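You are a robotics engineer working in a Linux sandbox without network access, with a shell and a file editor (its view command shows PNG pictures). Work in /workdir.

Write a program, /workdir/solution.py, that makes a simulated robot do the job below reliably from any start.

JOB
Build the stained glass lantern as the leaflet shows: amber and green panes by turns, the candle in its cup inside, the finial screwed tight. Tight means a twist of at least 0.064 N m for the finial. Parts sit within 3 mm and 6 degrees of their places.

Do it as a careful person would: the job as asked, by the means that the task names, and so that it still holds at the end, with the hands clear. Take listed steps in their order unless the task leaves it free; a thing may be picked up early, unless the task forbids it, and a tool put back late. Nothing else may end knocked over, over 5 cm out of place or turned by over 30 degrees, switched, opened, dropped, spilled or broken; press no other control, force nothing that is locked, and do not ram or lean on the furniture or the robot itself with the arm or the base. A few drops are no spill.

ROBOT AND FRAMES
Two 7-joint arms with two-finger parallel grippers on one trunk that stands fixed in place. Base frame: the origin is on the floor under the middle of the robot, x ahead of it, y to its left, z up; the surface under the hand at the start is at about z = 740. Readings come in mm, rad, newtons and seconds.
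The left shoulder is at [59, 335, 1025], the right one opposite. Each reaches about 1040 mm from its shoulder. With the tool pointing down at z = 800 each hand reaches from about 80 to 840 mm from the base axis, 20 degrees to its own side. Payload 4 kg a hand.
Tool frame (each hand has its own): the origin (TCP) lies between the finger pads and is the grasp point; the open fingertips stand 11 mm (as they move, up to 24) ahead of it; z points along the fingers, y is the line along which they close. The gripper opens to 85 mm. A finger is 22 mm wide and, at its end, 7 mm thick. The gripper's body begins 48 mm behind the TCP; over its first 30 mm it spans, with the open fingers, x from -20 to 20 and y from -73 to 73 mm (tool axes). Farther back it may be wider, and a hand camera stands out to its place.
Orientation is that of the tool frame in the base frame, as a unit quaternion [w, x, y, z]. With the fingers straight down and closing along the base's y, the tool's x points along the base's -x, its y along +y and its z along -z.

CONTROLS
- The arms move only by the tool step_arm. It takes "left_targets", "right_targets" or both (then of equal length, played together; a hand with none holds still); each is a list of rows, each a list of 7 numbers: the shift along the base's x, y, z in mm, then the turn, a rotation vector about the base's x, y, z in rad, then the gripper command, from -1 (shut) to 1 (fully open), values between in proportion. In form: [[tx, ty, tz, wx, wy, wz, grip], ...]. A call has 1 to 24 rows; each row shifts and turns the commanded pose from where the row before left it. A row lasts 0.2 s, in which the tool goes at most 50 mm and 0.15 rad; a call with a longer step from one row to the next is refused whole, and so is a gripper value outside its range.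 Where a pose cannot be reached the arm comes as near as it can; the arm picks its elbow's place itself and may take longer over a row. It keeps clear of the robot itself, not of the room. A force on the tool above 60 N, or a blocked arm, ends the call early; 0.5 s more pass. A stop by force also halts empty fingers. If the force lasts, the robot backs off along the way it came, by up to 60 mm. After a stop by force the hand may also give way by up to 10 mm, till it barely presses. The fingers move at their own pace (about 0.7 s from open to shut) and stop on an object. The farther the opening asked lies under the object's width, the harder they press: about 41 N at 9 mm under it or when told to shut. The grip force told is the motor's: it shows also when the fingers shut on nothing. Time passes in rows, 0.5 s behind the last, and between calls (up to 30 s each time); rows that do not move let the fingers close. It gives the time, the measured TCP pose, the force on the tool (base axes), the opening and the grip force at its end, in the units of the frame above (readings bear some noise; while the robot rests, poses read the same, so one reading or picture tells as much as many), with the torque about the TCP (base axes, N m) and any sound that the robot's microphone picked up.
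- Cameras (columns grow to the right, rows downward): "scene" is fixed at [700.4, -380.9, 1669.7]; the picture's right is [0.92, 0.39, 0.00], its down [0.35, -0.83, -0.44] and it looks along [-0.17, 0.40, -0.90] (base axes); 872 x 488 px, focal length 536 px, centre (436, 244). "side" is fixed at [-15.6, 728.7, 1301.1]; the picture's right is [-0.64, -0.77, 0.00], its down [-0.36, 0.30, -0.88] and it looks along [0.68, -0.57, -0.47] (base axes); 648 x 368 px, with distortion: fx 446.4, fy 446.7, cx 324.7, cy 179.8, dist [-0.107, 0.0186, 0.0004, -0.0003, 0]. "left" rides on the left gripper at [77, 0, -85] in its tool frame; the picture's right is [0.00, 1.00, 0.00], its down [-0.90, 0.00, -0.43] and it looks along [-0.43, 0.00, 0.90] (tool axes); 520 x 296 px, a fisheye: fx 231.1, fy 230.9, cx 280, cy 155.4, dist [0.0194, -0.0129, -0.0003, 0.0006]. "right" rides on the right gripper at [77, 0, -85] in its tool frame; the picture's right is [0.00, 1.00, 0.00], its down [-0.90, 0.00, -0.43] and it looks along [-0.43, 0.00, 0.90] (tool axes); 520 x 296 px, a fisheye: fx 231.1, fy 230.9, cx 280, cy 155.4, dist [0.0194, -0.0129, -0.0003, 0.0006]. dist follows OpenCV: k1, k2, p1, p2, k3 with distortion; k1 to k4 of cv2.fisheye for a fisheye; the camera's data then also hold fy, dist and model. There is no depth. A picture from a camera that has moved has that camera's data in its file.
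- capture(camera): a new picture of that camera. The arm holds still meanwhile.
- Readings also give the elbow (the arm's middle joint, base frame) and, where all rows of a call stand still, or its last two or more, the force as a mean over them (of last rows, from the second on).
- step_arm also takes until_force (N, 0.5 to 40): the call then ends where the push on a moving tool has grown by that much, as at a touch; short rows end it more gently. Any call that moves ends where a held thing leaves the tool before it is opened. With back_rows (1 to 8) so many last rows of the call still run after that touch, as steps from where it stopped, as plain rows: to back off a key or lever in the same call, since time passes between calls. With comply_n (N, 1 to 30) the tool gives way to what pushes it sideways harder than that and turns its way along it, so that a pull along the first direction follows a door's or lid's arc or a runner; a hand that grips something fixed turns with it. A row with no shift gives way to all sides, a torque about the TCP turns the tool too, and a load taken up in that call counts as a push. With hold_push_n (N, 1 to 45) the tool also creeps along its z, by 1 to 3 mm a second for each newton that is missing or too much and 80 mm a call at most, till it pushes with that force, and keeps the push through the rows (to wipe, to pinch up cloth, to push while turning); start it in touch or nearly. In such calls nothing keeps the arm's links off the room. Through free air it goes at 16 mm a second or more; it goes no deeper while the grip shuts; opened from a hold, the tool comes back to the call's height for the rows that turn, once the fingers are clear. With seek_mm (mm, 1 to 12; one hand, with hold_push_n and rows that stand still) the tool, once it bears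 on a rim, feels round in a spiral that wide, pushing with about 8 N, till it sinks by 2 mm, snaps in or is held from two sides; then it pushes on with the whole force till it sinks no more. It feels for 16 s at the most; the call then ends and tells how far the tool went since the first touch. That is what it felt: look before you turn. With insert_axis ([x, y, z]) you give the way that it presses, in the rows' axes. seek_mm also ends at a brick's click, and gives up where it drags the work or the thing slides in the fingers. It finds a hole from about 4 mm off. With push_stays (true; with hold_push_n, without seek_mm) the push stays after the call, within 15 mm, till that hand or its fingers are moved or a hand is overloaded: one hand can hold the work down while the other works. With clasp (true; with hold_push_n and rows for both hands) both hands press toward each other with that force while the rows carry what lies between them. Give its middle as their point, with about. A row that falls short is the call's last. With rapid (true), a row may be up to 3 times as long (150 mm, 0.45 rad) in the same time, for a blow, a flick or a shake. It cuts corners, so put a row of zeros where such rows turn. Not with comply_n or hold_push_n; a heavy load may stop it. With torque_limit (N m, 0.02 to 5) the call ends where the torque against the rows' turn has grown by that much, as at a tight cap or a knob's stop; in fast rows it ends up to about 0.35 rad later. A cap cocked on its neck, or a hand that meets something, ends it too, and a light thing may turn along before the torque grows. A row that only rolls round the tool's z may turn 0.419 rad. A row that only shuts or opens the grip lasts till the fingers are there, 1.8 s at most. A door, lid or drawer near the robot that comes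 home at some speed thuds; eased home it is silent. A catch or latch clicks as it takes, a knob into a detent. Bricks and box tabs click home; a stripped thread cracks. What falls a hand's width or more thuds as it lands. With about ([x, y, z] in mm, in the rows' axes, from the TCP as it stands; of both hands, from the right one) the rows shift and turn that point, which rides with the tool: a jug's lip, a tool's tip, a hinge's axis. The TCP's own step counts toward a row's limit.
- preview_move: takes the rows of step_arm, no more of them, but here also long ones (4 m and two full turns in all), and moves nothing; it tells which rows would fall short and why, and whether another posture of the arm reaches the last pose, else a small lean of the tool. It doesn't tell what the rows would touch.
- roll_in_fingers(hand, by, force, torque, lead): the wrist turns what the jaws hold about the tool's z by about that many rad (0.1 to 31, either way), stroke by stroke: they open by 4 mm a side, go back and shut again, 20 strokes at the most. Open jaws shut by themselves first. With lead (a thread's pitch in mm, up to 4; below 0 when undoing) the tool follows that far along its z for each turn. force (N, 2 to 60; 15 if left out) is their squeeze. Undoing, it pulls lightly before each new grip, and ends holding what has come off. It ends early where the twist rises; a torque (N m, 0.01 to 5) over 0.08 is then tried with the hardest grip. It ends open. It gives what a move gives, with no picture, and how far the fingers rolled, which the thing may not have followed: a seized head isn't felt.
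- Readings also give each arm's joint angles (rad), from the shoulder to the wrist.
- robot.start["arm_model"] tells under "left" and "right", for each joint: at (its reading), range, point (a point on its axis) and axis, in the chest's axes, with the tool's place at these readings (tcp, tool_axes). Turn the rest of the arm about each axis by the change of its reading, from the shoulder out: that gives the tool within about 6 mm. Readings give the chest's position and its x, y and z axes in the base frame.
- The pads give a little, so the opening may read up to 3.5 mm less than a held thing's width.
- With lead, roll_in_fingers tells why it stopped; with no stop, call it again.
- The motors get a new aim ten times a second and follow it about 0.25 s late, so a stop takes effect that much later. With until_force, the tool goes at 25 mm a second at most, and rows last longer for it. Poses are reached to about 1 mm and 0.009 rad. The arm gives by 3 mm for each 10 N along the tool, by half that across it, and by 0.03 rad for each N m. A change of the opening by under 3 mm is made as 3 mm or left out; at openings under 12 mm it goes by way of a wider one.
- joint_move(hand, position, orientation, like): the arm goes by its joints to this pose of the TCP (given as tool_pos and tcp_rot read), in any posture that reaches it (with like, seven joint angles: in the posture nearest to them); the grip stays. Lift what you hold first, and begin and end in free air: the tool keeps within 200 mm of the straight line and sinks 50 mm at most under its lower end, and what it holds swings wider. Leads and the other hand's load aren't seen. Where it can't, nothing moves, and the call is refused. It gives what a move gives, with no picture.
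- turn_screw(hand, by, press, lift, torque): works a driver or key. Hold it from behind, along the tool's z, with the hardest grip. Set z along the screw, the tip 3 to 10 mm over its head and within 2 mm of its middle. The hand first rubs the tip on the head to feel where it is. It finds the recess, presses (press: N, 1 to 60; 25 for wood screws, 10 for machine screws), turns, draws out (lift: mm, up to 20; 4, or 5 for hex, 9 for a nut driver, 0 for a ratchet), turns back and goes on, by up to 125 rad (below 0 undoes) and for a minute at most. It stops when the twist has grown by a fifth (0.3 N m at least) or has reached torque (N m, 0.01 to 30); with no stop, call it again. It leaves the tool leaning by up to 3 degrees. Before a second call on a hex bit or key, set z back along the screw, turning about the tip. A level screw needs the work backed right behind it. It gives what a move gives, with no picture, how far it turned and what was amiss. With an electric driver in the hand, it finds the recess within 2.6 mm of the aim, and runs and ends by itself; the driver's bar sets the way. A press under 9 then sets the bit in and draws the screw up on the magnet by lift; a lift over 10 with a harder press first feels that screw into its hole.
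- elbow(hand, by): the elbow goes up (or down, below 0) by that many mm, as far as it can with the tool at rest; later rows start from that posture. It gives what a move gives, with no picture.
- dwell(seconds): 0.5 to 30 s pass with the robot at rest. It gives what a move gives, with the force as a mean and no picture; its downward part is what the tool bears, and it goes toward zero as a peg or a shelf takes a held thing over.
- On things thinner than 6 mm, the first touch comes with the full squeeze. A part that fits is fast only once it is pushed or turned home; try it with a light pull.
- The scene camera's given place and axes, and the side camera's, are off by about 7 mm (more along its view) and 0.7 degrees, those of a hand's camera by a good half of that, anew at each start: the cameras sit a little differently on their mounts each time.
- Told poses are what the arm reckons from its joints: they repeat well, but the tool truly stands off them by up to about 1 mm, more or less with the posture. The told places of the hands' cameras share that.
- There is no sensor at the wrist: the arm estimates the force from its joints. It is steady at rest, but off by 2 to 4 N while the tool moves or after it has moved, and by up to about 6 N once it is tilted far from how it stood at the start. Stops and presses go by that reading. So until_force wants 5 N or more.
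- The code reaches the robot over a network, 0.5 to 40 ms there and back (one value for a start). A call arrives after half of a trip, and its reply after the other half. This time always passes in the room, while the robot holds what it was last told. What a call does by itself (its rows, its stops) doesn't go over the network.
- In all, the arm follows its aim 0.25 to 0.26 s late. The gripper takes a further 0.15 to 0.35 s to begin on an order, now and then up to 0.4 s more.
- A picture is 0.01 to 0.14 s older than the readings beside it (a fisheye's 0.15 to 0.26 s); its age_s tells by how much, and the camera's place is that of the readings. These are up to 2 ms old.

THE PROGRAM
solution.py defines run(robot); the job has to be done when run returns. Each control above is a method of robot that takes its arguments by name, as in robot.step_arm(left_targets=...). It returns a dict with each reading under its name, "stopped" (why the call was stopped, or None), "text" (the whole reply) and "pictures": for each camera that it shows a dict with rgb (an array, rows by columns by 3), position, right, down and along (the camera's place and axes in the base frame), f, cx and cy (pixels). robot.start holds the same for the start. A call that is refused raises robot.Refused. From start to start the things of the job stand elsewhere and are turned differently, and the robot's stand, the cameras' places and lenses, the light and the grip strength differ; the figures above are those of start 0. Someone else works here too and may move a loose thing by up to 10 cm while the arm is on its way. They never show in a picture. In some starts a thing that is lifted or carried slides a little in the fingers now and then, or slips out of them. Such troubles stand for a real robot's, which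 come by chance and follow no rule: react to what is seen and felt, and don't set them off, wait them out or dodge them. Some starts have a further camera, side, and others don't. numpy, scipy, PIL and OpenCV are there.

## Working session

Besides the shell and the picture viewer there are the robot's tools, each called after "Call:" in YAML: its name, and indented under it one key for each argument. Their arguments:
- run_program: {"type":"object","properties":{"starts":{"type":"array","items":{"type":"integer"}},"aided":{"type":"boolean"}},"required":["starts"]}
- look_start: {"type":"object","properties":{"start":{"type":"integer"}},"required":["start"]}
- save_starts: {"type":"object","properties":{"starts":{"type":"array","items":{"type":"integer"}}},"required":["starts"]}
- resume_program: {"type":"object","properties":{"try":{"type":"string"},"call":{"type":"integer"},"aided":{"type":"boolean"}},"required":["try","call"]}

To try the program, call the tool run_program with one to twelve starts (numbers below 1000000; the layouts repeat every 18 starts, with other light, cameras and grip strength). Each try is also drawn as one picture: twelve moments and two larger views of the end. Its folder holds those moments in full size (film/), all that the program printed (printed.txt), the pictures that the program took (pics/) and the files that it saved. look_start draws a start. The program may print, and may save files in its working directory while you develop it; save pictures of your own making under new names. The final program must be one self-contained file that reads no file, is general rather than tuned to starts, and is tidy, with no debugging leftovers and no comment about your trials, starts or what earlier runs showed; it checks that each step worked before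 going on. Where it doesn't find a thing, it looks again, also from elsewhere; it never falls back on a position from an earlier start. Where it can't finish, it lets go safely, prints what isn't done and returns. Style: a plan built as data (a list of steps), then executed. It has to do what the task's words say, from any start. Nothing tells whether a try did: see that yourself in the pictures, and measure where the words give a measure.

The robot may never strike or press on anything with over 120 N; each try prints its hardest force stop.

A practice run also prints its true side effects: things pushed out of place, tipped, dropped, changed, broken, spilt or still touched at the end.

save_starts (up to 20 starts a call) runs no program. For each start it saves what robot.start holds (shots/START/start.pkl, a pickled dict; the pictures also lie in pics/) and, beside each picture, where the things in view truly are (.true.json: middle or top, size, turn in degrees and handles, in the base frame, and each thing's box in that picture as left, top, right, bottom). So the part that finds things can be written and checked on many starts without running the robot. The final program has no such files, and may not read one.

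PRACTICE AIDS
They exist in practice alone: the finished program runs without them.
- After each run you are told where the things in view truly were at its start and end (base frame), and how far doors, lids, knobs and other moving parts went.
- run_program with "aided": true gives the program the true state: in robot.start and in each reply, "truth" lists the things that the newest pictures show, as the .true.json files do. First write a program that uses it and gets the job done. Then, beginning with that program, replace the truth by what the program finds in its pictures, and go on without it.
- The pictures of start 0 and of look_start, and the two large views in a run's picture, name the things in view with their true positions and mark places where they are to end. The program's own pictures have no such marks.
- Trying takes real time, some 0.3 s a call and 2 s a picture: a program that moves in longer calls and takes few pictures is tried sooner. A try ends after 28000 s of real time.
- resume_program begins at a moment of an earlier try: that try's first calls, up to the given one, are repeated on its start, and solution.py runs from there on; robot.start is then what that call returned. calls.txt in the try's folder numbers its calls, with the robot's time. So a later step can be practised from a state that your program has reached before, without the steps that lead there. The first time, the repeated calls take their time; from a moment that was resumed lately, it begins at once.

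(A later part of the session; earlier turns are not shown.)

```bash
cd /workdir; cat src/40_bench.py; cat dev/lay.py; cat dev/drop.py; cat dev/hook.py; cat build.sh; cat tmp/ed.py
```

```text
# ---------------------------------------------------------------------------------------- bench

CLEARANCE = 25.0        # between the highest thing and whatever travels over it
SURVEY = [      # from where the whole table is seen: hand, x, y, height and yaw
    ("right", 560, -100, 300, -60), ("right", 560, -330, 300, -150),
    ("right", 420, -330, 220, -250), ("right", 520, -200, 200, -90),
    ("left", 560, 120, 300, 20), ("left", 580, 450, 300, 140),
    ("left", 420, 400, 220, 260), ("left", 520, 250, 200, 90),
]
ASLANT = [(90, -190), (180, 190), (180, -190), (135, -190), (-135, 190)]    # yaw, and how far to the side of a place
# The least quality of a thing: one that was searched for, one that is where it was expected, one in its seat.
FOUND = {"candle": 0.68, "amber": 0.68, "green": 0.68}      # else 0.55
STILL_THERE = {"candle": 0.6, "cup": 0.42, "amber": 0.44}   # else 0.48
SEATED = {"candle": 0.62, "amber": 0.4, "finial": 0.3}      # else 0.48


def gap(points, things):
    """How far each point is from the things, taken as reaching down to the table."""
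    least = np.full(len(points), np.inf)
    for solid in (apply(thing.pose, solid.points) for thing in things for solid in thing.solids):
        corners = cv2.convexHull(solid[:, :2].astype(np.float32))[:, 0]
        sides = np.roll(corners, -1, axis=0) - corners
        offsets = points[:, None, :2] - corners
        along = np.clip((offsets * sides).sum(2) / (sides ** 2).sum(1), 0, 1)
        level = norm(offsets - along[..., None] * sides, axis=2).min(1)
        inside = (sides[:, 0] * offsets[..., 1] > sides[:, 1] * offsets[..., 0]).all(1)
        least = np.minimum(least, np.maximum(np.where(inside, -level, level), points[:, 2] - solid[:, 2].max()))
    return least


def at_rest(thing):
    """The thing's pose, set level on the table."""
    return shift(*thing.middle[:2], TABLE_Z) @ turn_z(bearing((thing.pose @ inv(thing.rest))[:3, 0])) @ thing.rest


def glass_colour(pane, views):
    spots = apply(pane.pose, box((0,), span(17), (70, 80, 90)))[None]
    votes = sum(sample(view.odds, view.project(spots))[0].sum(0) for view in views)
    return max(PANES, key=lambda colour: votes[MATERIALS.index(colour)])


def search(thing, views, area, things):
    """Looks for the thing in the area, at its height if it rides on another. Returns whether it is there."""
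    height = thing.pose[2, 3] - TABLE_Z if thing.carrier else 0
    starts = candidates(thing, [shift(z=height) @ pose for pose in rests_all_round(thing.kind)], views, things, area)
    least = FOUND.get(thing.kind, 0.55)
    if thing.kind in PANES:
        return len(views) > 3 and search_pane(thing, starts, views, area, things, least)
    if not refine(thing, starts, on_table, views, things, least):
        return thing.kind == "roof" and len(views) > 3 and refine(thing, starts, anyhow, views, things, 0.7)
    panes = [pane for pane in things if pane.carrier is thing and pane.kind in PANES]
    if panes:
        scores = []
        for _ in range(360 // SYMMETRY[thing.kind]):
            thing.pose = thing.pose @ turn_z(SYMMETRY[thing.kind])
            scores.append((sum(quality(pane, views, things) for pane in panes), len(scores), thing.pose))
        thing.pose = max(scores)[2]
    return True


def search_pane(pane, starts, views, area, things, least):
    """Looks for a pane that rests on the table or leans on something. Its axes are taken to point upwards."""
    level = refine(pane, starts, on_table, views, things, least)
    starts = [pane.pose, *(tumbled(pane, views, things, area, seed) for seed in range(3))]
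    tilted = refine(pane, starts, anyhow, views, things, max(level, least) + 0.04)
    pane.pose = max(same_pane(pane.pose), key=lambda pose: pose[2, :3].sum())
    if norm(apply(at_rest(pane) - pane.pose, pane.corners), axis=1).max() < 8:
        pane.pose = at_rest(pane)
    return level or tilted


class Bench:
    """Knows where the things are, looks for them, and takes the hands over them."""

    def __init__(self, robot):
        self.robot = robot
        self.left, self.right = self.arms = Arm(robot, "left"), Arm(robot, "right")
        self.things = []
        self.setbacks = 0       # in the present step

    def all(self, *kinds):
        return [thing for thing in self.things if thing.kind in kinds]

    def the(self, kind):
        return self.all(kind)[0]

    def besides(self, carrier):
        """All things but this one and those that ride on it; carrier may be an arm too."""
        return [thing for thing in self.things if thing is not carrier and not thing.rides_on(carrier)]

    def by_distance(self, point):
        return sorted(self.arms, key=lambda arm: arm.distance(point))

    def over(self, arm, pose):
        """The pose, raised till the hand and its load clear everything."""
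        top = max([TABLE_Z + 115] + [apply(thing.pose, thing.corners)[:, 2].max() for thing in self.besides(arm)])
        load = [apply(arm.held.seat, arm.held.corners)] if arm.held else []
        hang = -(np.vstack([hand_points(12), *load]) @ pose[2, :3]).min()
        return arm.within_reach(at_height(pose, max(top + hang + CLEARANCE, pose[2, 3])))

    def rise(self, arm):
        goal = self.over(arm, arm.pose)
        if goal[2, 3] > arm.pose[2, 3] + 3:
            arm.move(goal)

    def park(self, arm):
        if norm((place(arm.pose) - place(PARKED[arm.side]))[:2]) > 40:
            self.rise(arm)
            arm.tuck_elbow()
            arm.move(self.over(arm, PARKED[arm.side]))
            arm.tuck_elbow()

    def make_way(self, arm):
        """Gets an arm ready to travel, and parks the other one."""
        self.park(self.left if arm is self.right else self.right)
        arm.tuck_elbow()
        if arm.is_twisted() and not arm.held:
            self.rise(arm)
            arm.move(pointing_down(480, 200 * arm.sign, TABLE_Z + 320, 180))
            arm.untwist()

    def travel(self, arm, pose):
        self.make_way(arm)
        self.rise(arm)
        arm.move(self.over(arm, pose))

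    def look(self, arm):
        arm.rest()
        return View(arm, self.robot.capture(camera=arm.side)["pictures"][arm.side])

    def look_from(self, side, x, y, height, yaw):
        arm = getattr(self, side)
        self.travel(arm, pointing_down(x, y, TABLE_Z + height, yaw))
        return self.look(arm)

    def look_at(self, point, height, yaw, back=0, aside=0):
        """A picture of a place by the nearer hand. Its yaw counts from the direction in which the arm reaches."""
        arm = self.by_distance(point)[0]
        yaw += bearing(point - arm.shoulder) + 15 * (self.setbacks % 3 - 1)
        spot = point - apply(turn_z(yaw), [back, aside, 0])
        x, y, _ = arm.shoulder + (spot - arm.shoulder) * np.clip(1, *np.divide((380, 620), arm.distance(spot)))
        return self.look_from(arm.side, x, max(y, WALL_SIDE + 100), height, yaw)

    def views_of(self, point, height):
        """Four pictures of a place: the first by a hand that is near by, if there is one, the others from around."""
        arm = min(self.arms, key=lambda arm: norm(place(arm.pose) - point))
        near_by = norm((place(arm.pose) - point)[:2]) < 220
        if near_by:
            self.rise(arm)
            yield self.look(arm)
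        for yaw in (75, 180, -75, 130)[:4 - near_by]:
            yield self.look_at(point, height, yaw, back=height / 3)

    def survey(self):
        """Finds all things, and how the cameras sit on their mounts."""
        self.things = []
        aside = 25 * (-1) ** self.setbacks * (self.setbacks > 0)
        views = [self.look_from(side, x - 15 * self.setbacks, y, height, yaw + aside)
                 for side, x, y, height, yaw in SURVEY]
        hands = {view.hand: (UPRIGHT, (0,) * 6) for view in views}
        adjust(hands, views, [], (10, 6, 3, 1.5), (4, 4, 8, 0.3, 0.3, 0.3))
        for kinds in (("frame", "roof", "rack", "rack"), ("cup", "finial", "candle")):
            for kind in kinds:
                thing = Thing(kind, UPRIGHT)
                panes = [Thing("amber", slot, thing) for slot in SLOTS if kind == "rack"]
                if not search(thing, views, WORKSPACE, self.things + panes):
                    raise Setback(f"no {kind} is seen")
                self.things += [thing, *(Thing(glass_colour(pane, views), pane.seat, thing) for pane in panes)]
            loose = {thing: on_table(thing) for thing in self.things if thing.carrier is None}
            adjust(loose, views, self.things, (4, 2, 1.5), (2, 2, 3, 0.4, 0.4, 0.4))
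        if len(self.all("green")) != 3:
            raise Setback("three panes of each colour are not seen")

    def refit(self, thing, views):
        """Corrects the pose of a resting thing. Returns whether it is about where it was expected."""
        starts, play = [thing.pose], in_slot if thing.kind in PANES and thing.carrier else on_table
        if thing.carrier in self.all("rack"):
            slot = thing.carrier.pose @ min(SLOTS, key=lambda slot: norm(place(slot) - place(thing.seat)))
            starts += [slot @ pose for pose in IN_SLOT]
        return refine(thing, starts, play, views, self.things, STILL_THERE.get(thing.kind, 0.48) + thing.doubt)

    def stands_proud(self, thing, views):
        """How far a fitted thing is seen above its seat; None if it is not seen there."""
        seat = thing.seat
        self.refit(thing.carrier, views)
        starts = [shift(z=height) @ thing.pose for height in (0, 8, 16)]
        seen = refine(thing, starts, in_seat, views, self.things, SEATED.get(thing.kind, 0.48))
        offset, thing.seat = place(thing.seat) - place(seat), seat
        return offset[2] if seen and norm(offset[:2]) < 4.5 else None

    def is_there(self, thing, views):
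        if thing.carrier in self.all("frame", "roof"):
            return self.stands_proud(thing, views) is not None
        return self.refit(thing, views)

    def find(self, thing, homes=()):
        """Searches for a thing near its last place and then everywhere; what it rides on has moved with it.
        homes are the likely seats of a thing that has got away, each with its carrier."""
        centre, carrier, seat = thing.middle, thing.carrier, thing.seat
        near = np.clip(centre[:2, None] + [-160, 160], WORKSPACE[:, :1], WORKSPACE[:, 1:])
        others, views = self.besides(carrier) if carrier else self.things, []
        aslant = (self.look_at(centre, 170, yaw, aside=aside) for yaw, aside in ASLANT)
        for view in itertools.chain(self.views_of(centre, 260), aslant, (self.look_from(*stop) for stop in SURVEY)):
            views.append(view)
            for thing.carrier, thing.seat in homes:
                if self.is_there(thing, views[:4]):
                    return
            thing.carrier, thing.seat = carrier, seat
            if search(thing, views, near if len(views) <= 4 + len(ASLANT) else WORKSPACE, others):
                if carrier:
                    carrier.pose, thing.seat = thing.pose @ inv(seat), seat
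                return
        thing.carrier, thing.seat = homes[-1] if homes else (carrier, seat)
        raise Setback(f"the {thing.name} is not found")

    def track_down(self, thing, homes):
        """Finds a thing that has got away, in one of its homes or on the table."""
        thing.carrier, thing.seat = None, shift(*thing.middle[:2], TABLE_Z)
        self.find(thing, homes)

    def locate(self, thing, view):
        """Corrects the pose of a resting thing. If it is not seen there, finds it and raises a Setback."""
        racked = thing.carrier in self.all("rack")
        if racked:
            self.locate(thing.carrier, view)
        if self.refit(thing, [view]):
            return
        expected = thing.middle
        if racked:
            self.track_down(thing, [(thing.carrier, thing.seat)])
        else:
            self.find(thing)
        if norm(thing.middle - expected) < 8:
            thing.doubt = max(thing.doubt - 0.1, -0.2)
        raise Setback(f"the {thing.name} was not seen where it was expected")

# ---- dev: lay each pane flat, gently
_insert = Hands.insert
def insert(job, arm, base, seats, deepest=0.0):
    thing = arm.held
    if thing.kind in PANES and base.kind == 'frame' and not hasattr(thing, 'gone'):
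        thing.gone = 1
        job.make_way(arm)
        spot = job.spots(thing, [arm])[0]
        yaw = bearing(thing.pose[:3, 0])
        pose = shift(*spot + [0, 0, 2]) @ turn_z(yaw) @ shift(-45) @ turn_y(20)
        tool = pose @ inv(thing.seat)
        job.travel(arm, pose @ turn_y(-20) @ inv(thing.seat))
        job.look_at_load(arm)
        tool = pose @ inv(thing.seat)
        arm.move(shift(z=20) @ tool)
        job.lower(arm, tool[2, 3] - 2)
        arm.jaws(75); arm.move(arm.pose @ shift(z=-40)); arm.jaws(44)
        job.origin = job.goal = None
        raise Setback('LAID')
    return _insert(job, arm, base, seats, deepest)
Hands.insert = insert
PLAN = [p for p in PLAN if p[1] not in (Job.fit_roof, Job.screw_finial)]

# ---- dev: drop experiment
import random
_insert, _take = Hands.insert, Hands.take
MODES = []
def let_fall(job, arm, rows, k):
    rows = rows[:k + 3]
    for r in rows[k:]: r[6] = 62 / 42.5 - 1
    arm.grip = rows[-1][6]
    arm.play(rows); arm.jaws(44)
    raise Setback('DROP ' + MODES[-1])
def still(arm): return [[0, 0, 3, 0, 0, 0, arm.grip] for _ in range(3)]
def take(job, thing, arms, leans=(0,)):
    if thing.kind in PANES and not hasattr(thing, 'gone'):
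        MODES.append(random.choice(CHOICES))
        if MODES[-1] in ('rise', 'edge', 'askew'):
            thing.gone = 1
            arm = job.grasp(thing, arms, grips(thing, leans))
            arm.move(shift(z=random.uniform(25, 135 if MODES[-1] == 'rise' else 60)) @ arm.pose, step=20)
            side = random.choice((1, -1)) * {'rise': 0, 'edge': random.uniform(25, 50), 'askew': random.uniform(5, 15)}[MODES[-1]]
            arm.move(arm.pose @ shift(y=side), step=20)
            let_fall(job, arm, still(arm), 0)
    return _take(job, thing, arms, leans)
def insert(job, arm, base, seats, deepest=0.0):
    thing = arm.held
    if thing.kind in PANES and base.kind == 'frame' and not hasattr(thing, 'gone'):
        thing.gone = 1
        job.make_way(arm)
        to = job.over(arm, base.pose @ seats[0][1] @ inv(thing.seat))
        to = shift(*place(to) - place(arm.pose)) @ arm.pose
        job.goal = base, seats[0][1]
        if MODES[-1] == 'near':
            away = place(arm.pose) - base.middle; away[2] = 0
            spot = base.middle + away / norm(away) * random.uniform(105, 150)
            arm.move(shift(*(spot - place(arm.pose))[:2]) @ arm.pose)
            let_fall(job, arm, still(arm), 0)
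        rows = arm.rows([arm.within_reach(to)])
        let_fall(job, arm, rows, random.randrange(0, max(len(rows) - 1, 1)))
    return _insert(job, arm, base, seats, deepest)
Hands.insert, Hands.take = insert, take
PLAN = [p for p in PLAN if p[1] in (Job.survey, Job.fetch_frame, Job.fit_pane, Job.clear_hands)]
TRIES = 5
def carry_out(job, action, arguments, _c=carry_out):
    if not _c(job, action, arguments):
        print('FAILED', arguments); attempt(job, Job.put_down)
        for t in job.all(*PANES):
            if t.carrier is None: job.things.remove(t); o = Thing(t.kind, t.pose); o.kind = 'cup'; job.things.append(o)
    return True
CHOICES = ['edge', 'edge', 'askew', 'near', 'near']


# ---- dev logging (not part of the final program)
import pickle, sys, time, traceback
LOG, TEXT, WORST = [], [], [0, 0, '']
def note(*a):
    TEXT.append(' '.join(str(x) for x in a))
def callers():
    f = sys._getframe(2); names = []
    while f:
        n = f.f_code.co_name
        if n not in ('attempt', 'carry_out', 'run', '_run', '<genexpr>', '<listcomp>', 'call', 'play', '<module>', 'main', 'wrapped'): names.append(n)
        if n == 'attempt': break
        f = f.f_back
    return '<'.join(names[:4])
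class Spy:
    def __init__(s, robot): s.robot, s.start, s.Refused, s.t, s.truth, s.n = robot, robot.start, robot.Refused, 0, None, 0
    def __getattr__(s, name):
        def call(**kw):
            r = getattr(s.robot, name)(**kw); s.n += 1
            if isinstance(r, dict):
                s.t = r.get('time_s', s.t)
                if 'right_elbow' in r and r['right_elbow'][1] < WORST[0]: WORST[:] = r['right_elbow'][1], s.n, callers()
                if name == 'elbow': note('   elbow', kw['hand'], s.t, r[kw['hand'] + '_elbow'])
                if name == 'capture': s.truth, s.pic = r.get('truth'), r['pictures'][kw['camera']]
                extra = [l for l in r['text'].split('\n') if not l.startswith(('left_', 'right_', 'left joints', 'right joints', 'time_s', 'chest', 'stops so', 'hardest', 'stopped in row', 'taken', 'every row'))]
                if extra and name not in ('elbow', 'capture'): note('   >>', name, s.t, callers(), str(extra)[:230])
            return r
        return call
NAMES = {'frame': 'lantern frame', 'cup': 'candle cup', 'candle': 'lantern candle', 'roof': 'lantern roof', 'finial': 'finial', 'rack': 'pane rack', 'amber': 'amber pane', 'green': 'green pane'}
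def true_error(thing):
    c = [t for t in SPY.truth or [] if t['name'] == NAMES[thing.kind]]
    if not c: return ''
    mid = apply(thing.pose, [0, 0, c[0]['size'][2] / 2]); t = min(c, key=lambda t: norm(t['centre'] - mid))
    return 'err %s tilt %s/%.1f' % ((mid - t['centre']).round(1).tolist(), t['tilt'], np.degrees(np.arccos(np.clip(thing.pose[2, 2], -1, 1))))
_look, _refine, _attempt, _run, _quality, _lower = Bench.look, refine, attempt, run, quality, Job.lower
def look(self, arm):
    view = _look(self, arm)
    LOG.append(dict(tag=callers(), t=SPY.t, side=arm.side, tool=arm.pose, w=arm.width, pic=SPY.pic, truth=SPY.truth, mount=arm.mount,
                    held=arm.held and self.things.index(arm.held), belief=[(t.kind, t.pose) for t in self.things]))
    note(f'[{len(LOG) - 1}] t={SPY.t:.0f} call={SPY.n} {arm.side} {LOG[-1]["tag"]} w={arm.width}', place(arm.pose).round(1).tolist())
    return view
Bench.look = look
def lower(self, arm, height):
    r = _lower(self, arm, height); note('   lower short %.1f' % r); return r
Job.lower = lower
SCORES = []
def quality(*a):
    q = _quality(*a); SCORES.append(round(float(q), 2)); return q
def refine(thing, starts, play, views, things, least):
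    SCORES.clear(); before = thing.pose
    ok = _refine(thing, starts, play, views, things, least)
    note('   fit', thing.kind, play.__name__, 'OK' if ok else 'FAIL', SCORES, 'moved', (place(thing.pose) - place(before)).round(1).tolist(), true_error(thing))
    return ok
def attempt(job, action, *arguments):
    note('==', action.__name__, *arguments, 't', SPY.t)
    try: action(job, *arguments); return True
    except (Setback, job.robot.Refused) as e:
        print(f'[{len(LOG) - 1}]', action.__name__, *arguments, '|', e); note('SETBACK', e); return False
def run(robot):
    global SPY
    SPY = Spy(robot)
    try: _run(SPY)
    except Exception: print(traceback.format_exc()[-700:])
    finally:
        note('WORST elbow', WORST); pickle.dump(LOG, open('log.pkl', 'wb')); open('notes.txt', 'w').write('\n'.join(TEXT) + '\n')
#!/bin/bash
# build.sh [hook files...]: concatenates the sources into solution.py
cd /workdir && cat src/[0-9]*.py "$@" > solution.py && python -m py_compile solution.py && python -m pyflakes solution.py 2>/dev/null; wc -l solution.py
def sub(f,a,b):
    s=open(f).read(); assert s.count(a)==1,(f,a,s.count(a)); open(f,'w').write(s.replace(a,b))
G,T,A,V,B,J=['src/'+n for n in('10_geometry.py','15_things.py','20_arm.py','30_vision.py','40_bench.py','50_job.py')]
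```

```bash
cd /workdir; cat src/30_vision.py; ls; ls tries 2>/dev/null | tail -30
```

```text
# --------------------------------------------------------------------------------------- vision

WORKSPACE = np.array([[250.0, 860.0], [-550.0, 650.0]])     # where things are looked for: x and y
CELL = 4.0                                                  # of the grid that is searched
BLUR = 0.4                                                  # pixels by which a whole outline may look too wide
CONTRAST = np.array([[0.5, 0.5, 0.5], [1.5, -1.5, 0.0], [1.0, 1.0, -2.0]])      # tints count more than shadows
WHITISH = [MATERIALS.index("pale"), MATERIALS.index("wax")]
# The odds of an overexposed pixel: in general, and of a white one where the table is that bright too.
GLINT = [{"brass": 0.5, "pale": 0.5, "wood": 0.5}.get(name, 0) for name in MATERIALS]
GLARE = [{"table": 0.65, "pale": 0.35}.get(name, 0) for name in MATERIALS]


def colour_odds(features):
    """For each pixel, how likely each material is, by heavy-tailed bell curves."""
    odds = []
    for mean, spread, (a, b, c) in PALETTE.values():
        whiten = inv(np.linalg.cholesky([[1, a, b], [a, 1, c], [b, c, 1]])) / spread
        distance = cv2.transform(cv2.transform(features, np.c_[whiten, -whiten @ mean]) ** 2, np.ones((1, 3)))
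        odds.append(cv2.pow(4 + distance, -3.5) * np.float32(np.linalg.det(whiten)))
    return np.dstack(odds) / sum(odds)[..., None]


def sample(image, pixels):
    pixels = pixels.astype(np.float32)
    return cv2.remap(image, pixels[..., 0], pixels[..., 1], cv2.INTER_LINEAR)


class View:
    """A picture of a hand's fisheye camera."""

    def __init__(self, arm, picture):
        self.arm = arm
        self.told = shift(*picture["position"])
        axes = np.transpose([picture["right"], picture["down"], picture["along"]])
        self.told[:3, :3] = Rotation.from_matrix(axes).as_matrix()
        self.focal = np.array([picture["f"], picture["fy"]])
        self.centre = np.array([picture["cx"], picture["cy"]])
        self.bend = np.array([*picture["dist"][::-1], 1.0])
        self.hand = Thing("hand", arm.pose, solids=hand_solids(arm.width))
        self.size = picture["rgb"].shape[1::-1]
        self.grid = np.stack(np.meshgrid(*(np.arange(1.5, length, 4) for length in self.size)), -1)
        self.read_colours(picture["rgb"].astype(np.float32))

    @property
    def pose(self):
        return self.told @ self.arm.mount

    def project(self, points):
        local = apply(inv(self.pose), points)
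        off_axis = norm(local[..., :2], axis=-1, keepdims=True) + 1e-9
        angle = np.arctan2(off_axis, local[..., 2:])
        bent = angle * np.polyval(self.bend, np.minimum(angle, 1.3) ** 2)
        return self.centre + self.focal * local[..., :2] / off_axis * bent

    def rays(self, pixels):
        flat = (pixels - self.centre) / self.focal
        angle = bent = norm(flat, axis=-1, keepdims=True) + 1e-9
        for _ in range(4):
            angle = bent / np.polyval(self.bend, angle ** 2)
        return np.concatenate([flat / bent * np.sin(angle), np.cos(angle)], -1) @ self.pose[:3, :3].T

    def inside(self, pixels, margin=3):
        return (((pixels > margin) & (pixels < np.subtract(self.size, 1 + margin))).all(-1)
                & (norm((pixels - self.centre) / self.focal, axis=-1) < 1.08))

    def scene(self, things):
        """The hand and the things; what the hand holds is put where it was for this picture."""
        return [self.hand, *(Thing(thing.kind, thing.seat, self.hand) if thing.carrier is self.arm else thing
                             for thing in things)]

    def free_of(self, things):
        """Which points of the picture's coarse grid show neither the hand nor one of the things."""
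        distances = cast(place(self.pose), self.rays(self.grid).reshape(-1, 3), self.scene(things))[2]
        return self.inside(self.grid, 0) & ~ndimage.binary_dilation(np.isfinite(distances).reshape(self.grid.shape[:2]))

    def table_colour(self, rgb):
        """The table's tint, its mean brightness, and its brightness around each pixel."""
        rays, origin = self.rays(self.grid), place(self.pose)
        ground = origin[:2] + rays[..., :2] * (origin[2] - TABLE_Z) / np.maximum(-rays[..., 2:], 1e-3)
        table = self.free_of([]) & ((ground > WORKSPACE[:, 0] + 40) & (ground < WORKSPACE[:, 1] - 80)).all(-1)
        small = cv2.resize(rgb, table.shape[::-1], interpolation=cv2.INTER_AREA) + 1
        bright, tint = small.mean(2), small / small.mean(2, keepdims=True)
        white = table & (small.max(2) > 250) & (small.min(2) > 215)
        table &= small.max(2) <= 250
        if table.sum() < 50:
            raise Setback(f"the {self.arm.side} camera does not see the table")
        table &= bright > 0.55 * np.percentile(bright[table], 80)
        self.arm.whites.append(np.median(tint[table], axis=0))
        off_white = np.abs(tint - np.median(self.arm.whites, axis=0)).max(2)
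        table &= off_white < max(0.025, np.percentile(off_white[table], 10))
        level, weight = np.median(bright[table | white]), (table | white).astype(np.float32)
        total, weight = ndimage.gaussian_filter([weight * bright, weight], (0, 6, 6))
        return np.median(tint[table], axis=0), level, cv2.resize((total + 0.02 * level) / (weight + 0.02), self.size)

    def read_colours(self, rgb):
        """Balances the picture on the table's grey, and finds the odds of the materials at each pixel."""
        tint, level, light = self.table_colour(rgb)
        self.contrast = cv2.transform(rgb / tint / level, CONTRAST)
        red, green, blue = cv2.split(cv2.GaussianBlur(rgb, (0, 0), 0.7) / tint / light[..., None] + 0.05)
        self.odds = colour_odds(np.log(np.dstack([(red + green + blue) / 3.15, red / green, blue / green])))
        light *= tint.max()
        overexposed = rgb.max(2) > np.clip(1.2 * light, 230, 250)
        self.glare = overexposed & (rgb.min(2) > 215) & (light > 215)
        self.odds[overexposed], self.odds[self.glare] = GLINT, GLARE


class Outline:
    """Points on those edges of a thing that a view should show, given the other things."""

    def __init__(self, thing, view, things):
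        self.thing, self.view = thing, view
        pose = thing.pose
        eye = apply(inv(pose), place(view.pose))
        points, tangents, owners = [], [], []
        for solid in thing.solids:
            ahead = (solid.middle - eye) / norm(solid.middle - eye)
            across = np.cross(ahead, np.eye(3)[np.abs(ahead).argmin()])
            rays = solid.points - eye
            flat = rays @ np.transpose([across, np.cross(ahead, across)]) / np.maximum(rays @ ahead, 1)[:, None]
            corners = solid.points[cv2.convexHull(flat.astype(np.float32), returnPoints=False)[:, 0]]
            corners = np.vstack([corners, corners[:1]])
            lengths = norm(np.diff(view.project(apply(pose, corners)), axis=0), axis=1) + 1e-6
            marks = np.r_[0, lengths.cumsum()]
            steps = np.arange(0, marks[-1], max(2.0, np.sqrt(marks[-1]) / 6))
            side = np.searchsorted(marks, steps, "right") - 1
            tangents.append(np.diff(corners, axis=0)[side] / lengths[side, None])
            points.append(corners[side] + tangents[-1] * (steps - marks[side])[:, None])
            owners += [solid] * len(steps)
        self.points, self.tangents = np.vstack(points), np.vstack(tangents)
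        pixels, normals = self.pixels()
        rays = view.rays(np.vstack([pixels - 0.5 * normals, pixels + 2.0 * normals]))
        scene = dict.fromkeys([thing, *view.scene(other for other in things if other is not thing)])
        solids, materials, distances = (a.reshape(2, -1) for a in cast(place(view.pose), rays, scene))
        keep = (view.inside(pixels) & (solids[0] == np.array(owners)) & (materials[0] != materials[1])
                & (distances[1] > distances[0] - 8) & ~np.isin(solids[1], view.hand.solids))
        glare = sample(view.glare.astype(np.float32), np.stack([pixels - 2 * normals, pixels + 2 * normals])) > 0.5
        keep &= ~(glare.all(0) & np.isin(materials[0], WHITISH))
        if thing is view.hand:
            keep &= np.isin(solids[0], thing.solids[:2])
        self.points, self.tangents, self.materials = self.points[keep], self.tangents[keep], materials[:, keep]

    def pixels(self):
        """Where the points lie in the picture, and the edge's outward normals there."""
        pixels, further = self.view.project(apply(self.thing.pose, [self.points, self.points + 0.1 * self.tangents]))
        along = (further - pixels) / (norm(further - pixels, axis=1, keepdims=True) + 1e-9)
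        return pixels, along[:, ::-1] * [1, -1]

    def measure(self, reach):
        """Looks across the edge, about reach pixels far. Returns for each point how far out the edge
        is seen, how clear it is (0 to 1), how well it confirms the pose, and how the point's pixel
        moves out as the point shifts."""
        pixels, normals = self.pixels()
        steps = np.arange(-np.ceil(1.6 * reach) - 3, np.ceil(1.6 * reach) + 3.1, 0.5)
        lines = pixels[:, None] + steps[:, None] * normals[:, None]
        colour, odds = sample(self.view.contrast, lines), sample(self.view.odds, lines)
        own = odds[..., self.thing.materials].sum(2)
        alien = odds[..., [TABLE, OTHER]].sum(2) + 1 - own
        stands_out = ((own[:, (steps < -0.7) & (steps > -3.2)].max(1) > 0.3)
                      & ((alien[:, steps > 2].mean(1) > 0.5) | (self.materials[1] != TABLE)))
        narrow, wide = colour[:, 6:-2] - colour[:, 2:-6], colour[:, 8:] - colour[:, :-8]
        slope = np.maximum((narrow * wide).sum(2) / (norm(wide, axis=2) + 1e-3), 0)
        rows = np.arange(len(pixels))
        inner = odds[rows, :, self.materials[0]] - odds[rows, :, self.materials[1]]
        shaded = (self.materials[1] == TABLE) & (self.materials[0] != OTHER)
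        inner[shaded] = 0.5 * (inner - odds[..., TABLE] - 2 * odds[..., OTHER])[shaded]
        fitting = np.clip(0.25 + inner[:, :-8] - inner[:, 8:], 0.03, 1)
        steps = steps[4:-4]
        peaks = (slope[:, 1:-1] >= slope[:, :-2]) & (slope[:, 1:-1] > slope[:, 2:])
        score = (np.sqrt(slope) * fitting * np.exp(-0.5 * (steps / reach) ** 2))[:, 1:-1] * peaks
        best = score.argmax(1) + 1
        before, top, after = (slope[rows, best + k] for k in (-1, 0, 1))
        offset = steps[best] + 0.25 * np.clip((after - before) / (2 * top - before - after + 1e-6), -2, 2)
        clearness = np.clip(top / 0.12 - 0.15, 0, 1) * (score.max(1) > 0) * np.minimum(4 * fitting[rows, best], 1)
        moved = self.view.project(apply(self.thing.pose, self.points) + 0.1 * np.eye(3)[:, None])
        confirms = ((clearness > 0.12) & stands_out) / (1 + (offset / 1.8) ** 4)
        return offset, clearness, confirms, ((moved - pixels) * normals).sum(2).T / 0.1


def outlines(thing, views, things):
    corners = apply(thing.pose, thing.corners)
    found = (Outline(thing, view, things) for view in views if view.inside(view.project(corners)).any())
    return [outline for outline in found if len(outline.points) > 3]


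def quality(thing, views, things):
    """The share of the thing's outline that the views confirm. It is low where little of it is in view,
    and nil where another of its kind already accounts for what is seen."""
    twins = [other for other in things if other.kind == thing.kind and other is not thing]
    confirms = [outline.measure(1.5)[2] for outline in outlines(thing, views, things)]
    if len(confirms) < min(len(views), 2) or any(norm(twin.middle - thing.middle) < 30 for twin in twins):
        return 0.0
    return sum(part.sum() for part in confirms) / max(sum(map(len, confirms)), 40)


def pull(points, gradient, pivot):
    """How the points' pixels move out as a body shifts along and turns about the pivot's axes."""
    return np.hstack([gradient @ pivot[:3, :3], np.cross(points - place(pivot), gradient) @ pivot[:3, :3]])


def adjust(free, views, things, reaches=(5, 3, 1.5), mount_play=None):
    """Moves things till their outlines lie on the edges in the views, and with mount_play the cameras
    on their mounts too. free gives for each thing a pivot and its play: how far it is likely to
    shift along and to turn about the pivot's axes."""
    bodies = list(free) + (list(dict.fromkeys(view.arm for view in views)) if mount_play else [])
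    plays = [free[body][1] if body in free else mount_play for body in bodies]
    spread = np.concatenate([[*play[:3], *np.radians(play[3:])] for play in plays]) + 1e-5
    slot = {body: slice(6 * k, 6 * k + 6) for k, body in enumerate(bodies)}
    total = np.zeros(len(spread))
    for reach in reaches:
        edges = [outline for thing in free for outline in
                 outlines(thing, [view for view in views if thing.kind != "hand" or thing is view.hand], things)]
        for _ in range(3):
            matrix, vector = np.diag(spread ** -2.0), -total / spread ** 2
            for outline in edges:
                thing, view = outline.thing, outline.view
                offset, clearness, _, gradient = outline.measure(reach)
                points = apply(thing.pose, outline.points)
                rows = np.zeros((len(points), len(spread)))
                rows[:, slot[thing]] = pull(points, gradient, free[thing][0])
                if mount_play:
                    rows[:, slot[view.arm]] = -pull(points, gradient, view.pose)
                weight = clearness / (1 + (2 * offset / reach) ** 2) * min(1.0, 150 / len(points))
                weighted = rows.T * weight
                weighted -= np.outer(weighted.sum(1), weight) / (weight.sum() + BLUR ** -2)
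                matrix += weighted @ rows
                vector += weighted @ offset
            step = np.linalg.solve(matrix, vector)
            total += step
            for body in bodies:
                if body in free:
                    pivot = free[body][0]
                    body.pose = pivot @ twist(step[slot[body]]) @ inv(pivot) @ body.pose
                else:
                    body.mount = body.mount @ twist(step[slot[body]])


def on_table(thing):
    """The pivot and the play of a thing that stands or lies on something level."""
    return shift(*thing.middle), (10, 10, 0, 0, 0, 12)


def in_slot(thing):
    """The pivot and the play of a pane that stands in a rack."""
    askew = abs(thing.pose[2, 1]) > 0.15
    return thing.pose, (0.7, 3, 0.5, 3, 1.5, 1) if askew else (0.7, 2, 0, 0.3, 1.5, 1)


def in_seat(thing):
    """The pivot and the play of a part that has been fitted, but may not be fully down."""
    return thing.pose, (1, 1, 5, 0.5, 0.5, 1)


def anyhow(thing):
    """The pivot and the play of a thing that may be tilted or off the table."""
    return shift(*thing.middle), (6, 6, 6, 8, 8, 8)


def in_hand(thing):
    """The pivot and the play of a held thing, which slides downwards if at all."""
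    tool = thing.carrier.pose
    pivot = shift(*apply(tool, [0, 0, 12])) @ turn_z(bearing(tool[:3, 1]) - 90)
    return pivot, (0.6, 0.5, 6, 0.5, 1.2 if thing.kind in PANES else 0.6, 2 if thing.kind == "roof" else 0.5)


def refine(thing, starts, play, views, things, least):
    """Adjusts the thing from each of the poses in starts and keeps the one that the views confirm best.
    Returns its quality if that reaches least; else 0, and the thing is left as it was."""
    best, seat = 0.0, thing.seat
    for pose in starts:
        thing.pose = pose
        adjust({thing: play(thing)}, views, things, reaches=(5, 3, 2, 1.5))
        score = quality(thing, views, things)
        if score > max(least, best + 0.02):
            best, seat = score, thing.seat
    thing.seat = seat
    return best


def candidates(thing, poses, views, things, area):
    """The most likely places in the area for the thing in one of the poses, going by its colours."""
    riders = [other for other in things if other.rides_on(thing)]
    known = [other for other in things if other is not thing and other not in riders]
    materials = list({material for part in (thing, *riders) for material in part.materials} - {OTHER})
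    xs, ys = (np.arange(low - 100, high + 100, CELL) for low, high in area)
    shares = [(view, view.odds[..., materials].sum(2), view.free_of(known).astype(np.float32)) for view in views]
    layers, found = {}, []
    for rest in poses:
        z = TABLE_Z + round(apply(rest, thing.solids[0].middle)[2])
        if z not in layers:
            points = np.stack(np.meshgrid(xs, ys, [z]), -1)[:, :, 0]
            total, weight = 0, 0.05
            for view, share, free in shares:
                pixels = view.project(points)
                trust = sample(free, (pixels - 1.5) / 4)
                total, weight = total + trust * sample(share, pixels), weight + trust
            layers[z] = total / weight
        footprint = np.zeros((53, 53), np.uint8)
        hull = cv2.convexHull(np.int32(16 * (26 + apply(rest, thing.corners)[:, :2] / CELL)))
        cv2.fillConvexPoly(footprint, hull, 1, shift=4)
        distance = ndimage.distance_transform_edt(1 - footprint)
        ring = (distance > 1) & (distance < 4.5)
        score = cv2.filter2D(layers[z], -1, footprint / footprint.sum() - ring / ring.sum())[25:-25, 25:-25]
        for row, column in np.argwhere((score == ndimage.maximum_filter(score, 9)) & (score > 0.15)):
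            found.append((score[row, column], shift(xs[column + 25], ys[row + 25], TABLE_Z) @ rest))
    chosen = []
    for _, pose in sorted(found, key=lambda entry: -entry[0]):
        alike = [other for other in chosen if other[2, :3] @ pose[2, :3] > 0.5]
        changes = [inv(other) @ pose for other in alike]
        if len(alike) < 5 and all(norm(place(c)) > 25 or norm(rotation_vector(c)) > 0.7 for c in changes):
            chosen.append(pose)
    return chosen


def tumbled(thing, views, things, area, seed):
    """A pose in the area, at any tilt, in which the thing's body covers much of its colour and little else."""
    dice = np.random.default_rng(seed)
    body = thing.solids[thing.kind in PANES]
    points = dice.dirichlet([0.5 / len(body.points)] * len(body.points), 80) @ (body.points - body.middle)
    shares = []
    for view in views:
        others = view.scene(other for other in things if other is not thing)
        expected = cast(place(view.pose), view.rays(view.grid).reshape(-1, 3), others)[1]
        share = sample(cv2.blur(np.minimum(3 * view.odds[..., body.material], 1), (4, 4)), view.grid)
        share = cv2.morphologyEx(share, cv2.MORPH_CLOSE, np.ones((5, 5))) - 0.4
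        taken = ndimage.binary_dilation(expected.reshape(share.shape) == body.material)
        shares.append(np.where(taken, np.minimum(share, 0), share))
    grid = box(*(np.arange(low, high, 8) for low, high in area), TABLE_Z + np.arange(2, 130, 8))
    score = sum(sample(share, (view.project(grid.reshape(-1, 16, 3)) - 1.5) / 4)
                for view, share in zip(views, shares))
    places = np.repeat(grid[np.argsort(-score.ravel())[:200]], 20, axis=0)
    turns = Rotation.random(len(places), dice)
    for spread in (1.0, 1.0, 0.7, 0.5, 0.3, 0.2, 0.1, 0.05, 0.0):
        spun, score = np.einsum("nij,kj->nki", turns.as_matrix(), points), 0
        places[:, 2] = np.maximum(places[:, 2], TABLE_Z - spun[..., 2].min(1))
        for view, share in zip(views, shares):
            pixels = view.project(spun + places[:, None])
            centred = pixels - pixels.mean(1, keepdims=True)
            size = np.abs(np.linalg.det(centred.transpose(0, 2, 1) @ centred)) ** 0.5
            score += size * sample(share, (pixels - 1.5) / 4).mean(1)
        best = np.repeat(np.argsort(-score)[:50], 30)
        turns = Rotation.from_rotvec(dice.normal(0, 0.3 * spread, (len(best), 3))) * turns[best]
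        places = places[best] + dice.normal(0, 8 * spread, (len(best), 3))
    return twist([*places[0], *turns[0].as_rotvec()]) @ shift(*-body.middle)
__pycache__
build.sh
dev
pics
runs
shots
solution.py
src
start0
tmp
```

```bash
cd /workdir; ls runs | tail -8; cat dev/replay.py; cat tmp/show.py; ls runs/036*/; grep -n "SETBACK\|preview_move" runs/036*1008*/notes.txt | cut -c1-330 | head -50
```

```text
034_start2010
034_start2011
034_start2012
034_start2013
035_start1008
035_start1014
036_start1008
036_start1014
import os; os.environ['OMP_NUM_THREADS']='1'
import sys,types,pickle,glob,numpy as np,cv2
sys.path.insert(0,'dev')
np.set_printoptions(precision=2,suppress=True,linewidth=220)
def load(edit=None):
    m=types.ModuleType('sol'); sys.modules['sol']=m
    s=''.join(open(f).read() for f in sorted(glob.glob('src/[0-9]*.py')))
    if edit: s=edit(s)
    exec(compile(s,'sol','exec'),m.__dict__); return m
S=load()
class FakeArm:
    def __init__(s,side): s.side=side; s.mount=np.eye(4); s.whites=[]
class Run:
        s.L=pickle.load(open(path+'/log.pkl','rb')); s.arms={k:FakeArm(k) for k in('left','right')}
        for e in s.L[:8]: s.view(e)
    def view(s,e):
        a=s.arms[e['side']]; a.pose=e['tool']; a.width=e['w']; a.mount=e['mount']; v=S.View(a,e['pic']); v.raw=e['pic']['rgb']; return v
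    def things(s,e):
        T=[S.Thing(k,p) for k,p in e['belief']]
        if e['held'] is not None and e['held'] is not False: a=s.arms[e['side']]; a.pose=e['tool']; T[e['held']].hand_over(a)
        return T
def draw(view,things,which=None,scale=3,crop=None,gamma=0.75):
    im=(255*(view.raw/255.)**gamma).astype(np.uint8)
    im=cv2.resize(im,None,fx=scale,fy=scale,interpolation=cv2.INTER_CUBIC)
    for t in (things if which is None else which):
        o=S.Outline(t,view,things)
        if len(o.points)<1: continue
        px,n=o.pixels(); off,cl,ok,_=o.measure(1.5)
        for p,c in zip(px,ok):
            cv2.circle(im,tuple(np.round(((p+.5)*scale-.5)*16).astype(int).tolist()),14,(0,255,0) if c>.5 else (255,0,0),-1,cv2.LINE_AA,4)
    if crop is not None:
        x0,y0,x1,y1=[int(c*scale) for c in crop]; im=im[y0:y1,x0:x1]
    return im
def best(thing,starts,play,views,things):
    seat=thing.seat; out=(0,seat)
    for p in starts:
        thing.pose=p; S.adjust({thing:play(thing)},views,things,reaches=(5,3,2,1.5)); q=S.quality(thing,views,things)
        if q>out[0]: out=(q,thing.seat)
    thing.seat=seat
    return out
import sys; sys.path.insert(0,'dev')
from replay import *
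R=Run(sys.argv[1]); ids=[int(a) for a in sys.argv[2].split(',')]
ims=[]
for i in ids:
    e=R.L[i]; v=R.view(e); im=(255*(v.raw/255.)**.8).astype(np.uint8); im=cv2.resize(im,None,fx=1.5,fy=1.5,interpolation=cv2.INTER_CUBIC)
    cv2.putText(im,str(i),(5,20),0,.7,(255,255,0),2); ims.append(im)
if len(ims)%2: ims.append(ims[0]*0)
cv2.imwrite('tmp/show.png',np.vstack([np.hstack(ims[k:k+2]) for k in range(0,len(ims),2)])[...,::-1])
runs/036_start1008/:
calls.txt
film
film.png
log.pkl
notes.txt
pics
printed.txt
solution.py

runs/036_start1014/:
calls.txt
film
film.png
log.pkl
notes.txt
pics
printed.txt
solution.py
88:SETBACK LAID
105:SETBACK LAID
122:SETBACK LAID
140:SETBACK something slipped out of the left hand
153:SETBACK no hand can get at the amber pane
195:SETBACK the amber pane cannot be brought to a rack
211:SETBACK the amber pane cannot be brought to a rack
227:SETBACK the amber pane cannot be brought to a rack
244:SETBACK the amber pane cannot be brought to a rack
260:SETBACK the amber pane cannot be brought to a rack
276:SETBACK the amber pane cannot be brought to a rack
293:SETBACK the amber pane cannot be brought to a rack
309:SETBACK the amber pane cannot be brought to a rack
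325:SETBACK the amber pane cannot be brought to a rack
```

```bash
cd /workdir; sed -n 120,200p runs/036_start1008/notes.txt | cut -c1-200; grep -n "SETBACK" runs/036_start1014/notes.txt; python tmp/show.py runs/036_start1008 55,57,66,67
```

```text
   fit amber in_hand OK [0.86, 0.86, 0.72, 0.48] moved [0.5, -0.4, -0.1] err [0.7, 0.7, 0.5] tilt 0/0.7
   lower short -0.5
SETBACK LAID
== recover t 352.8
[49] t=357 call=288 left views_of<find<track_down<recover w=68.0 [404.6, -104.2, 906.5]
   elbow left 358.5 [312.2, 102.0, 1271.9]
[50] t=369 call=296 right look_from<look_at<views_of<find w=35.5 [429.3, -165.5, 1000.5]
[51] t=374 call=299 right look_from<look_at<views_of<find w=35.5 [430.8, -29.1, 1000.9]
[52] t=378 call=302 right look_from<look_at<views_of<find w=35.5 [307.6, -49.7, 999.3]
   fit amber on_table OK [0.87, 0.86, 0.87, 0.33, 0.34, 0.19, 0.25, 0.25, 0.24, 0.24, 0.26, 0.19, 0.22, 0.18] moved [-35.4, 9.5, 2.0] err [-0.4, 0.8, 0.0] tilt 90/90.0
   fit amber anyhow FAIL [0.87, 0.35, 0.38, 0.33] moved [0.0, 0.0, 0.0] err [-0.4, 0.8, 0.0] tilt 90/90.0
== put_down t 382.1
== fit_pane amber 0 t 382.1
   elbow right 384.1 [140.8, -285.2, 1435.0]
[53] t=394 call=311 left grasp<prop_up<pick<fit_pane w=72.0 [364.4, 66.0, 903.8]
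   fit amber on_table OK [0.8] moved [0.5, 0.2, -0.0] err [1.2, 0.0, 0.0] tilt 90/90.0
[54] t=396 call=314 left grasp<prop_up<pick<fit_pane w=72.0 [364.1, 64.9, 804.2]
   fit amber on_table OK [0.74] moved [-0.1, 0.0, -0.0] err [1.2, 0.5, 0.0] tilt 90/90.0
[55] t=402 call=319 left grasp<prop_up<pick<fit_pane w=56.4 [363.7, 65.2, 760.0]
   fit amber on_table OK [0.7] moved [0.5, 1.2, -0.0] err [1.5, 0.9, 0.0] tilt 90/90.0
SETBACK something slipped out of the left hand
== recover t 407.5
[56] t=412 call=327 left views_of<find<track_down<recover w=68.0 [580.3, 211.0, 906.2]
   fit amber on_table FAIL [0.0] moved [0.0, 0.0, 0.0] err [-87.5, -133.1, 0.0] tilt 90/90.0
[57] t=415 call=330 left look_from<look_at<views_of<find w=68.0 [527.8, 166.6, 1001.0]
   fit amber on_table FAIL [0.0] moved [0.0, 0.0, 0.0] err [-87.5, -133.1, 0.0] tilt 90/90.0
[58] t=419 call=333 left look_from<look_at<views_of<find w=68.0 [663.8, 194.9, 998.7]
   fit amber on_table FAIL [0.0] moved [0.0, 0.0, 0.0] err [-87.5, -133.1, 0.0] tilt 90/90.0
[59] t=423 call=336 left look_from<look_at<views_of<find w=68.0 [602.3, 317.9, 1000.1]
   fit amber on_table FAIL [0.0] moved [0.0, 0.0, 0.0] err [-87.5, -133.1, 0.0] tilt 90/90.0
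   fit amber on_table FAIL [0.35, 0.65, 0.66, 0.33, 0.37, 0.29, 0.3, 0.31, 0.31, 0.25, 0.19, 0.32, 0.3, 0.28, 0.27] moved [0.0, 0.0, 0.0] err [0.3, 13.4, 30.0] tilt 67/0.0
   fit amber anyhow OK [0.26, 0.8, 0.83, 0.82] moved [11.9, 32.1, 38.8] err [0.8, 0.9, -0.9] tilt 67/113.2
== fit_pane amber 0 t 428.3
SETBACK no hand can get at the amber pane
== recover t 428.3
== fit_pane amber 0 t 429.7
   lower short -2.4
[60] t=449 call=351 left views_of<find<draw_out<prop_up w=85.2 [547.8, 132.9, 903.8]
[61] t=453 call=354 left look_from<look_at<views_of<find w=85.2 [542.3, 79.3, 1001.1]
[62] t=457 call=357 left look_from<look_at<views_of<find w=85.2 [654.3, 158.0, 999.7]
[63] t=461 call=360 left look_from<look_at<views_of<find w=85.2 [554.0, 247.6, 999.5]
   fit amber on_table OK [0.85, 0.85, 0.18, 0.3, 0.34, 0.22, 0.27, 0.33, 0.22, 0.28, 0.21, 0.34, 0.22, 0.29, 0.28] moved [14.1, 11.3, 2.0] err [0.7, -0.1, -0.0] tilt 90/90.0
   fit amber anyhow FAIL [0.87, 0.19, 0.27, 0.21] moved [0.0, 0.0, 0.0] err [0.7, -0.1, -0.0] tilt 90/90.0
[64] t=470 call=365 left grasp<prop_up<pick<fit_pane w=72.5 [577.2, 144.8, 904.8]
   fit amber on_table OK [0.8] moved [-0.7, 0.6, -0.0] err [0.5, 0.4, 0.0] tilt 90/90.0
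[65] t=473 call=368 left grasp<prop_up<pick<fit_pane w=72.5 [576.6, 143.7, 804.1]
   fit amber on_table OK [0.76] moved [0.7, -1.0, -0.0] err [0.6, -0.4, -0.0] tilt 90/90.0
[66] t=479 call=373 left grasp<prop_up<pick<fit_pane w=55.9 [575.7, 144.6, 760.3]
   fit amber on_table OK [0.82] moved [0.8, -0.3, -0.0] err [1.5, -0.4, 0.0] tilt 90/90.0
   lower short -0.4
[67] t=497 call=383 left views_of<find<prop_up<pick w=76.0 [577.5, 193.3, 906.9]
[68] t=499 call=386 left look_from<look_at<views_of<find w=76.3 [568.9, 147.8, 999.8]
[69] t=503 call=389 left look_from<look_at<views_of<find w=76.3 [670.3, 239.2, 999.8]
[70] t=507 call=392 left look_from<look_at<views_of<find w=76.3 [556.9, 314.0, 999.6]
   fit amber on_table OK [0.27, 0.37, 0.34, 0.37, 0.7, 0.38, 0.26, 0.19, 0.28, 0.27, 0.18, 0.23, 0.34, 0.23, 0.2] moved [27.0, 89.4, 0.2] err [2.3, 4.8, -20.0] tilt 115/90.0
   fit amber anyhow OK [0.79, 0.82, 0.8, 0.82] moved [-25.9, -97.1, -3.3] err [0.9, -0.4, -1.8] tilt 115/64.5
[71] t=520 call=398 left grasp<take<pick<fit_pane w=72.0 [596.9, 266.9, 907.1]
   fit amber on_table OK [0.83] moved [-0.1, 0.3, -0.0] err [0.7, -0.1, -1.8] tilt 115/64.5
[72] t=522 call=401 left grasp<take<pick<fit_pane w=72.5 [594.9, 266.7, 835.1]
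   fit amber on_table OK [0.81] moved [0.5, 0.3, -0.0] err [0.8, 0.3, -1.8] tilt 115/64.5
[73] t=528 call=406 left grasp<take<pick<fit_pane w=55.9 [595.2, 267.9, 790.9]
   fit amber on_table OK [0.83] moved [1.2, -3.4, 0.0] err [0.1, 0.4, -1.8] tilt 114/64.5
[74] t=533 call=412 left look_at_load<insert<insert<fit_pane w=55.9 [607.8, 22.0, 983.8]
   fit amber in_hand OK [0.78, 0.65, 0.57, 0.35] moved [-1.6, -0.3, -0.1] err [0.2, 0.7, -0.8] tilt 178/0.9
   fit frame on_table OK [0.9] moved [0.1, 0.0, -0.0] err [0.4, 1.0, 0.5] tilt 0/0.0
[75] t=543 call=419 left views_of<confirm<fit_pane w=64.0 [596.3, 15.3, 907.9]
   fit frame on_table OK [0.88] moved [0.1, -0.2, 0.0] err [0.5, 0.8, 0.5] tilt 0/0.0
   fit amber in_seat OK [0.76, 0.79, 0.76] moved [-0.2, 0.1, -0.2] err [-0.3, -0.2, -0.2] tilt 180/0.3
== fit_pane amber 2 t 543.2
[76] t=554 call=425 right grasp<prop_up<pick<fit_pane w=71.5 [389.7, -99.8, 904.1]
   fit amber on_table OK [0.79] moved [-0.2, 0.4, 0.0] err [-0.5, 1.7, 0.0] tilt 90/90.0
[77] t=556 call=428 right grasp<prop_up<pick<fit_pane w=71.5 [389.6, -99.9, 803.8]
   fit amber on_table OK [0.8] moved [-0.7, 0.5, -0.0] err [-1.2, 2.2, 0.0] tilt 90/90.0
[78] t=562 call=433 right grasp<prop_up<pick<fit_pane w=55.9 [388.7, -99.1, 760.2]
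   fit amber on_table OK [0.78] moved [0.6, 1.1, 0.0] err [-0.7, 1.9, -0.0] tilt 90/90.0
SETBACK the amber pane cannot be brought to a rack
== recover t 566.3
== fit_pane amber 2 t 569.8
   lower short 0.0
[79] t=587 call=450 right views_of<find<draw_out<prop_up w=85.2 [392.9, -84.3, 901.3]
[80] t=593 call=455 right look_from<look_at<views_of<find w=85.2 [420.0, -178.4, 1000.1]
72:SETBACK LAID
89:SETBACK LAID
106:SETBACK LAID
179:SETBACK the amber pane cannot be brought to a rack
196:SETBACK the amber pane cannot be brought to a rack
212:SETBACK the amber pane cannot be brought to a rack
229:SETBACK the amber pane cannot be brought to a rack
245:SETBACK the amber pane cannot be brought to a rack
261:SETBACK the amber pane cannot be brought to a rack
278:SETBACK the amber pane cannot be brought to a rack
294:SETBACK the amber pane cannot be brought to a rack
310:SETBACK the amber pane cannot be brought to a rack
```

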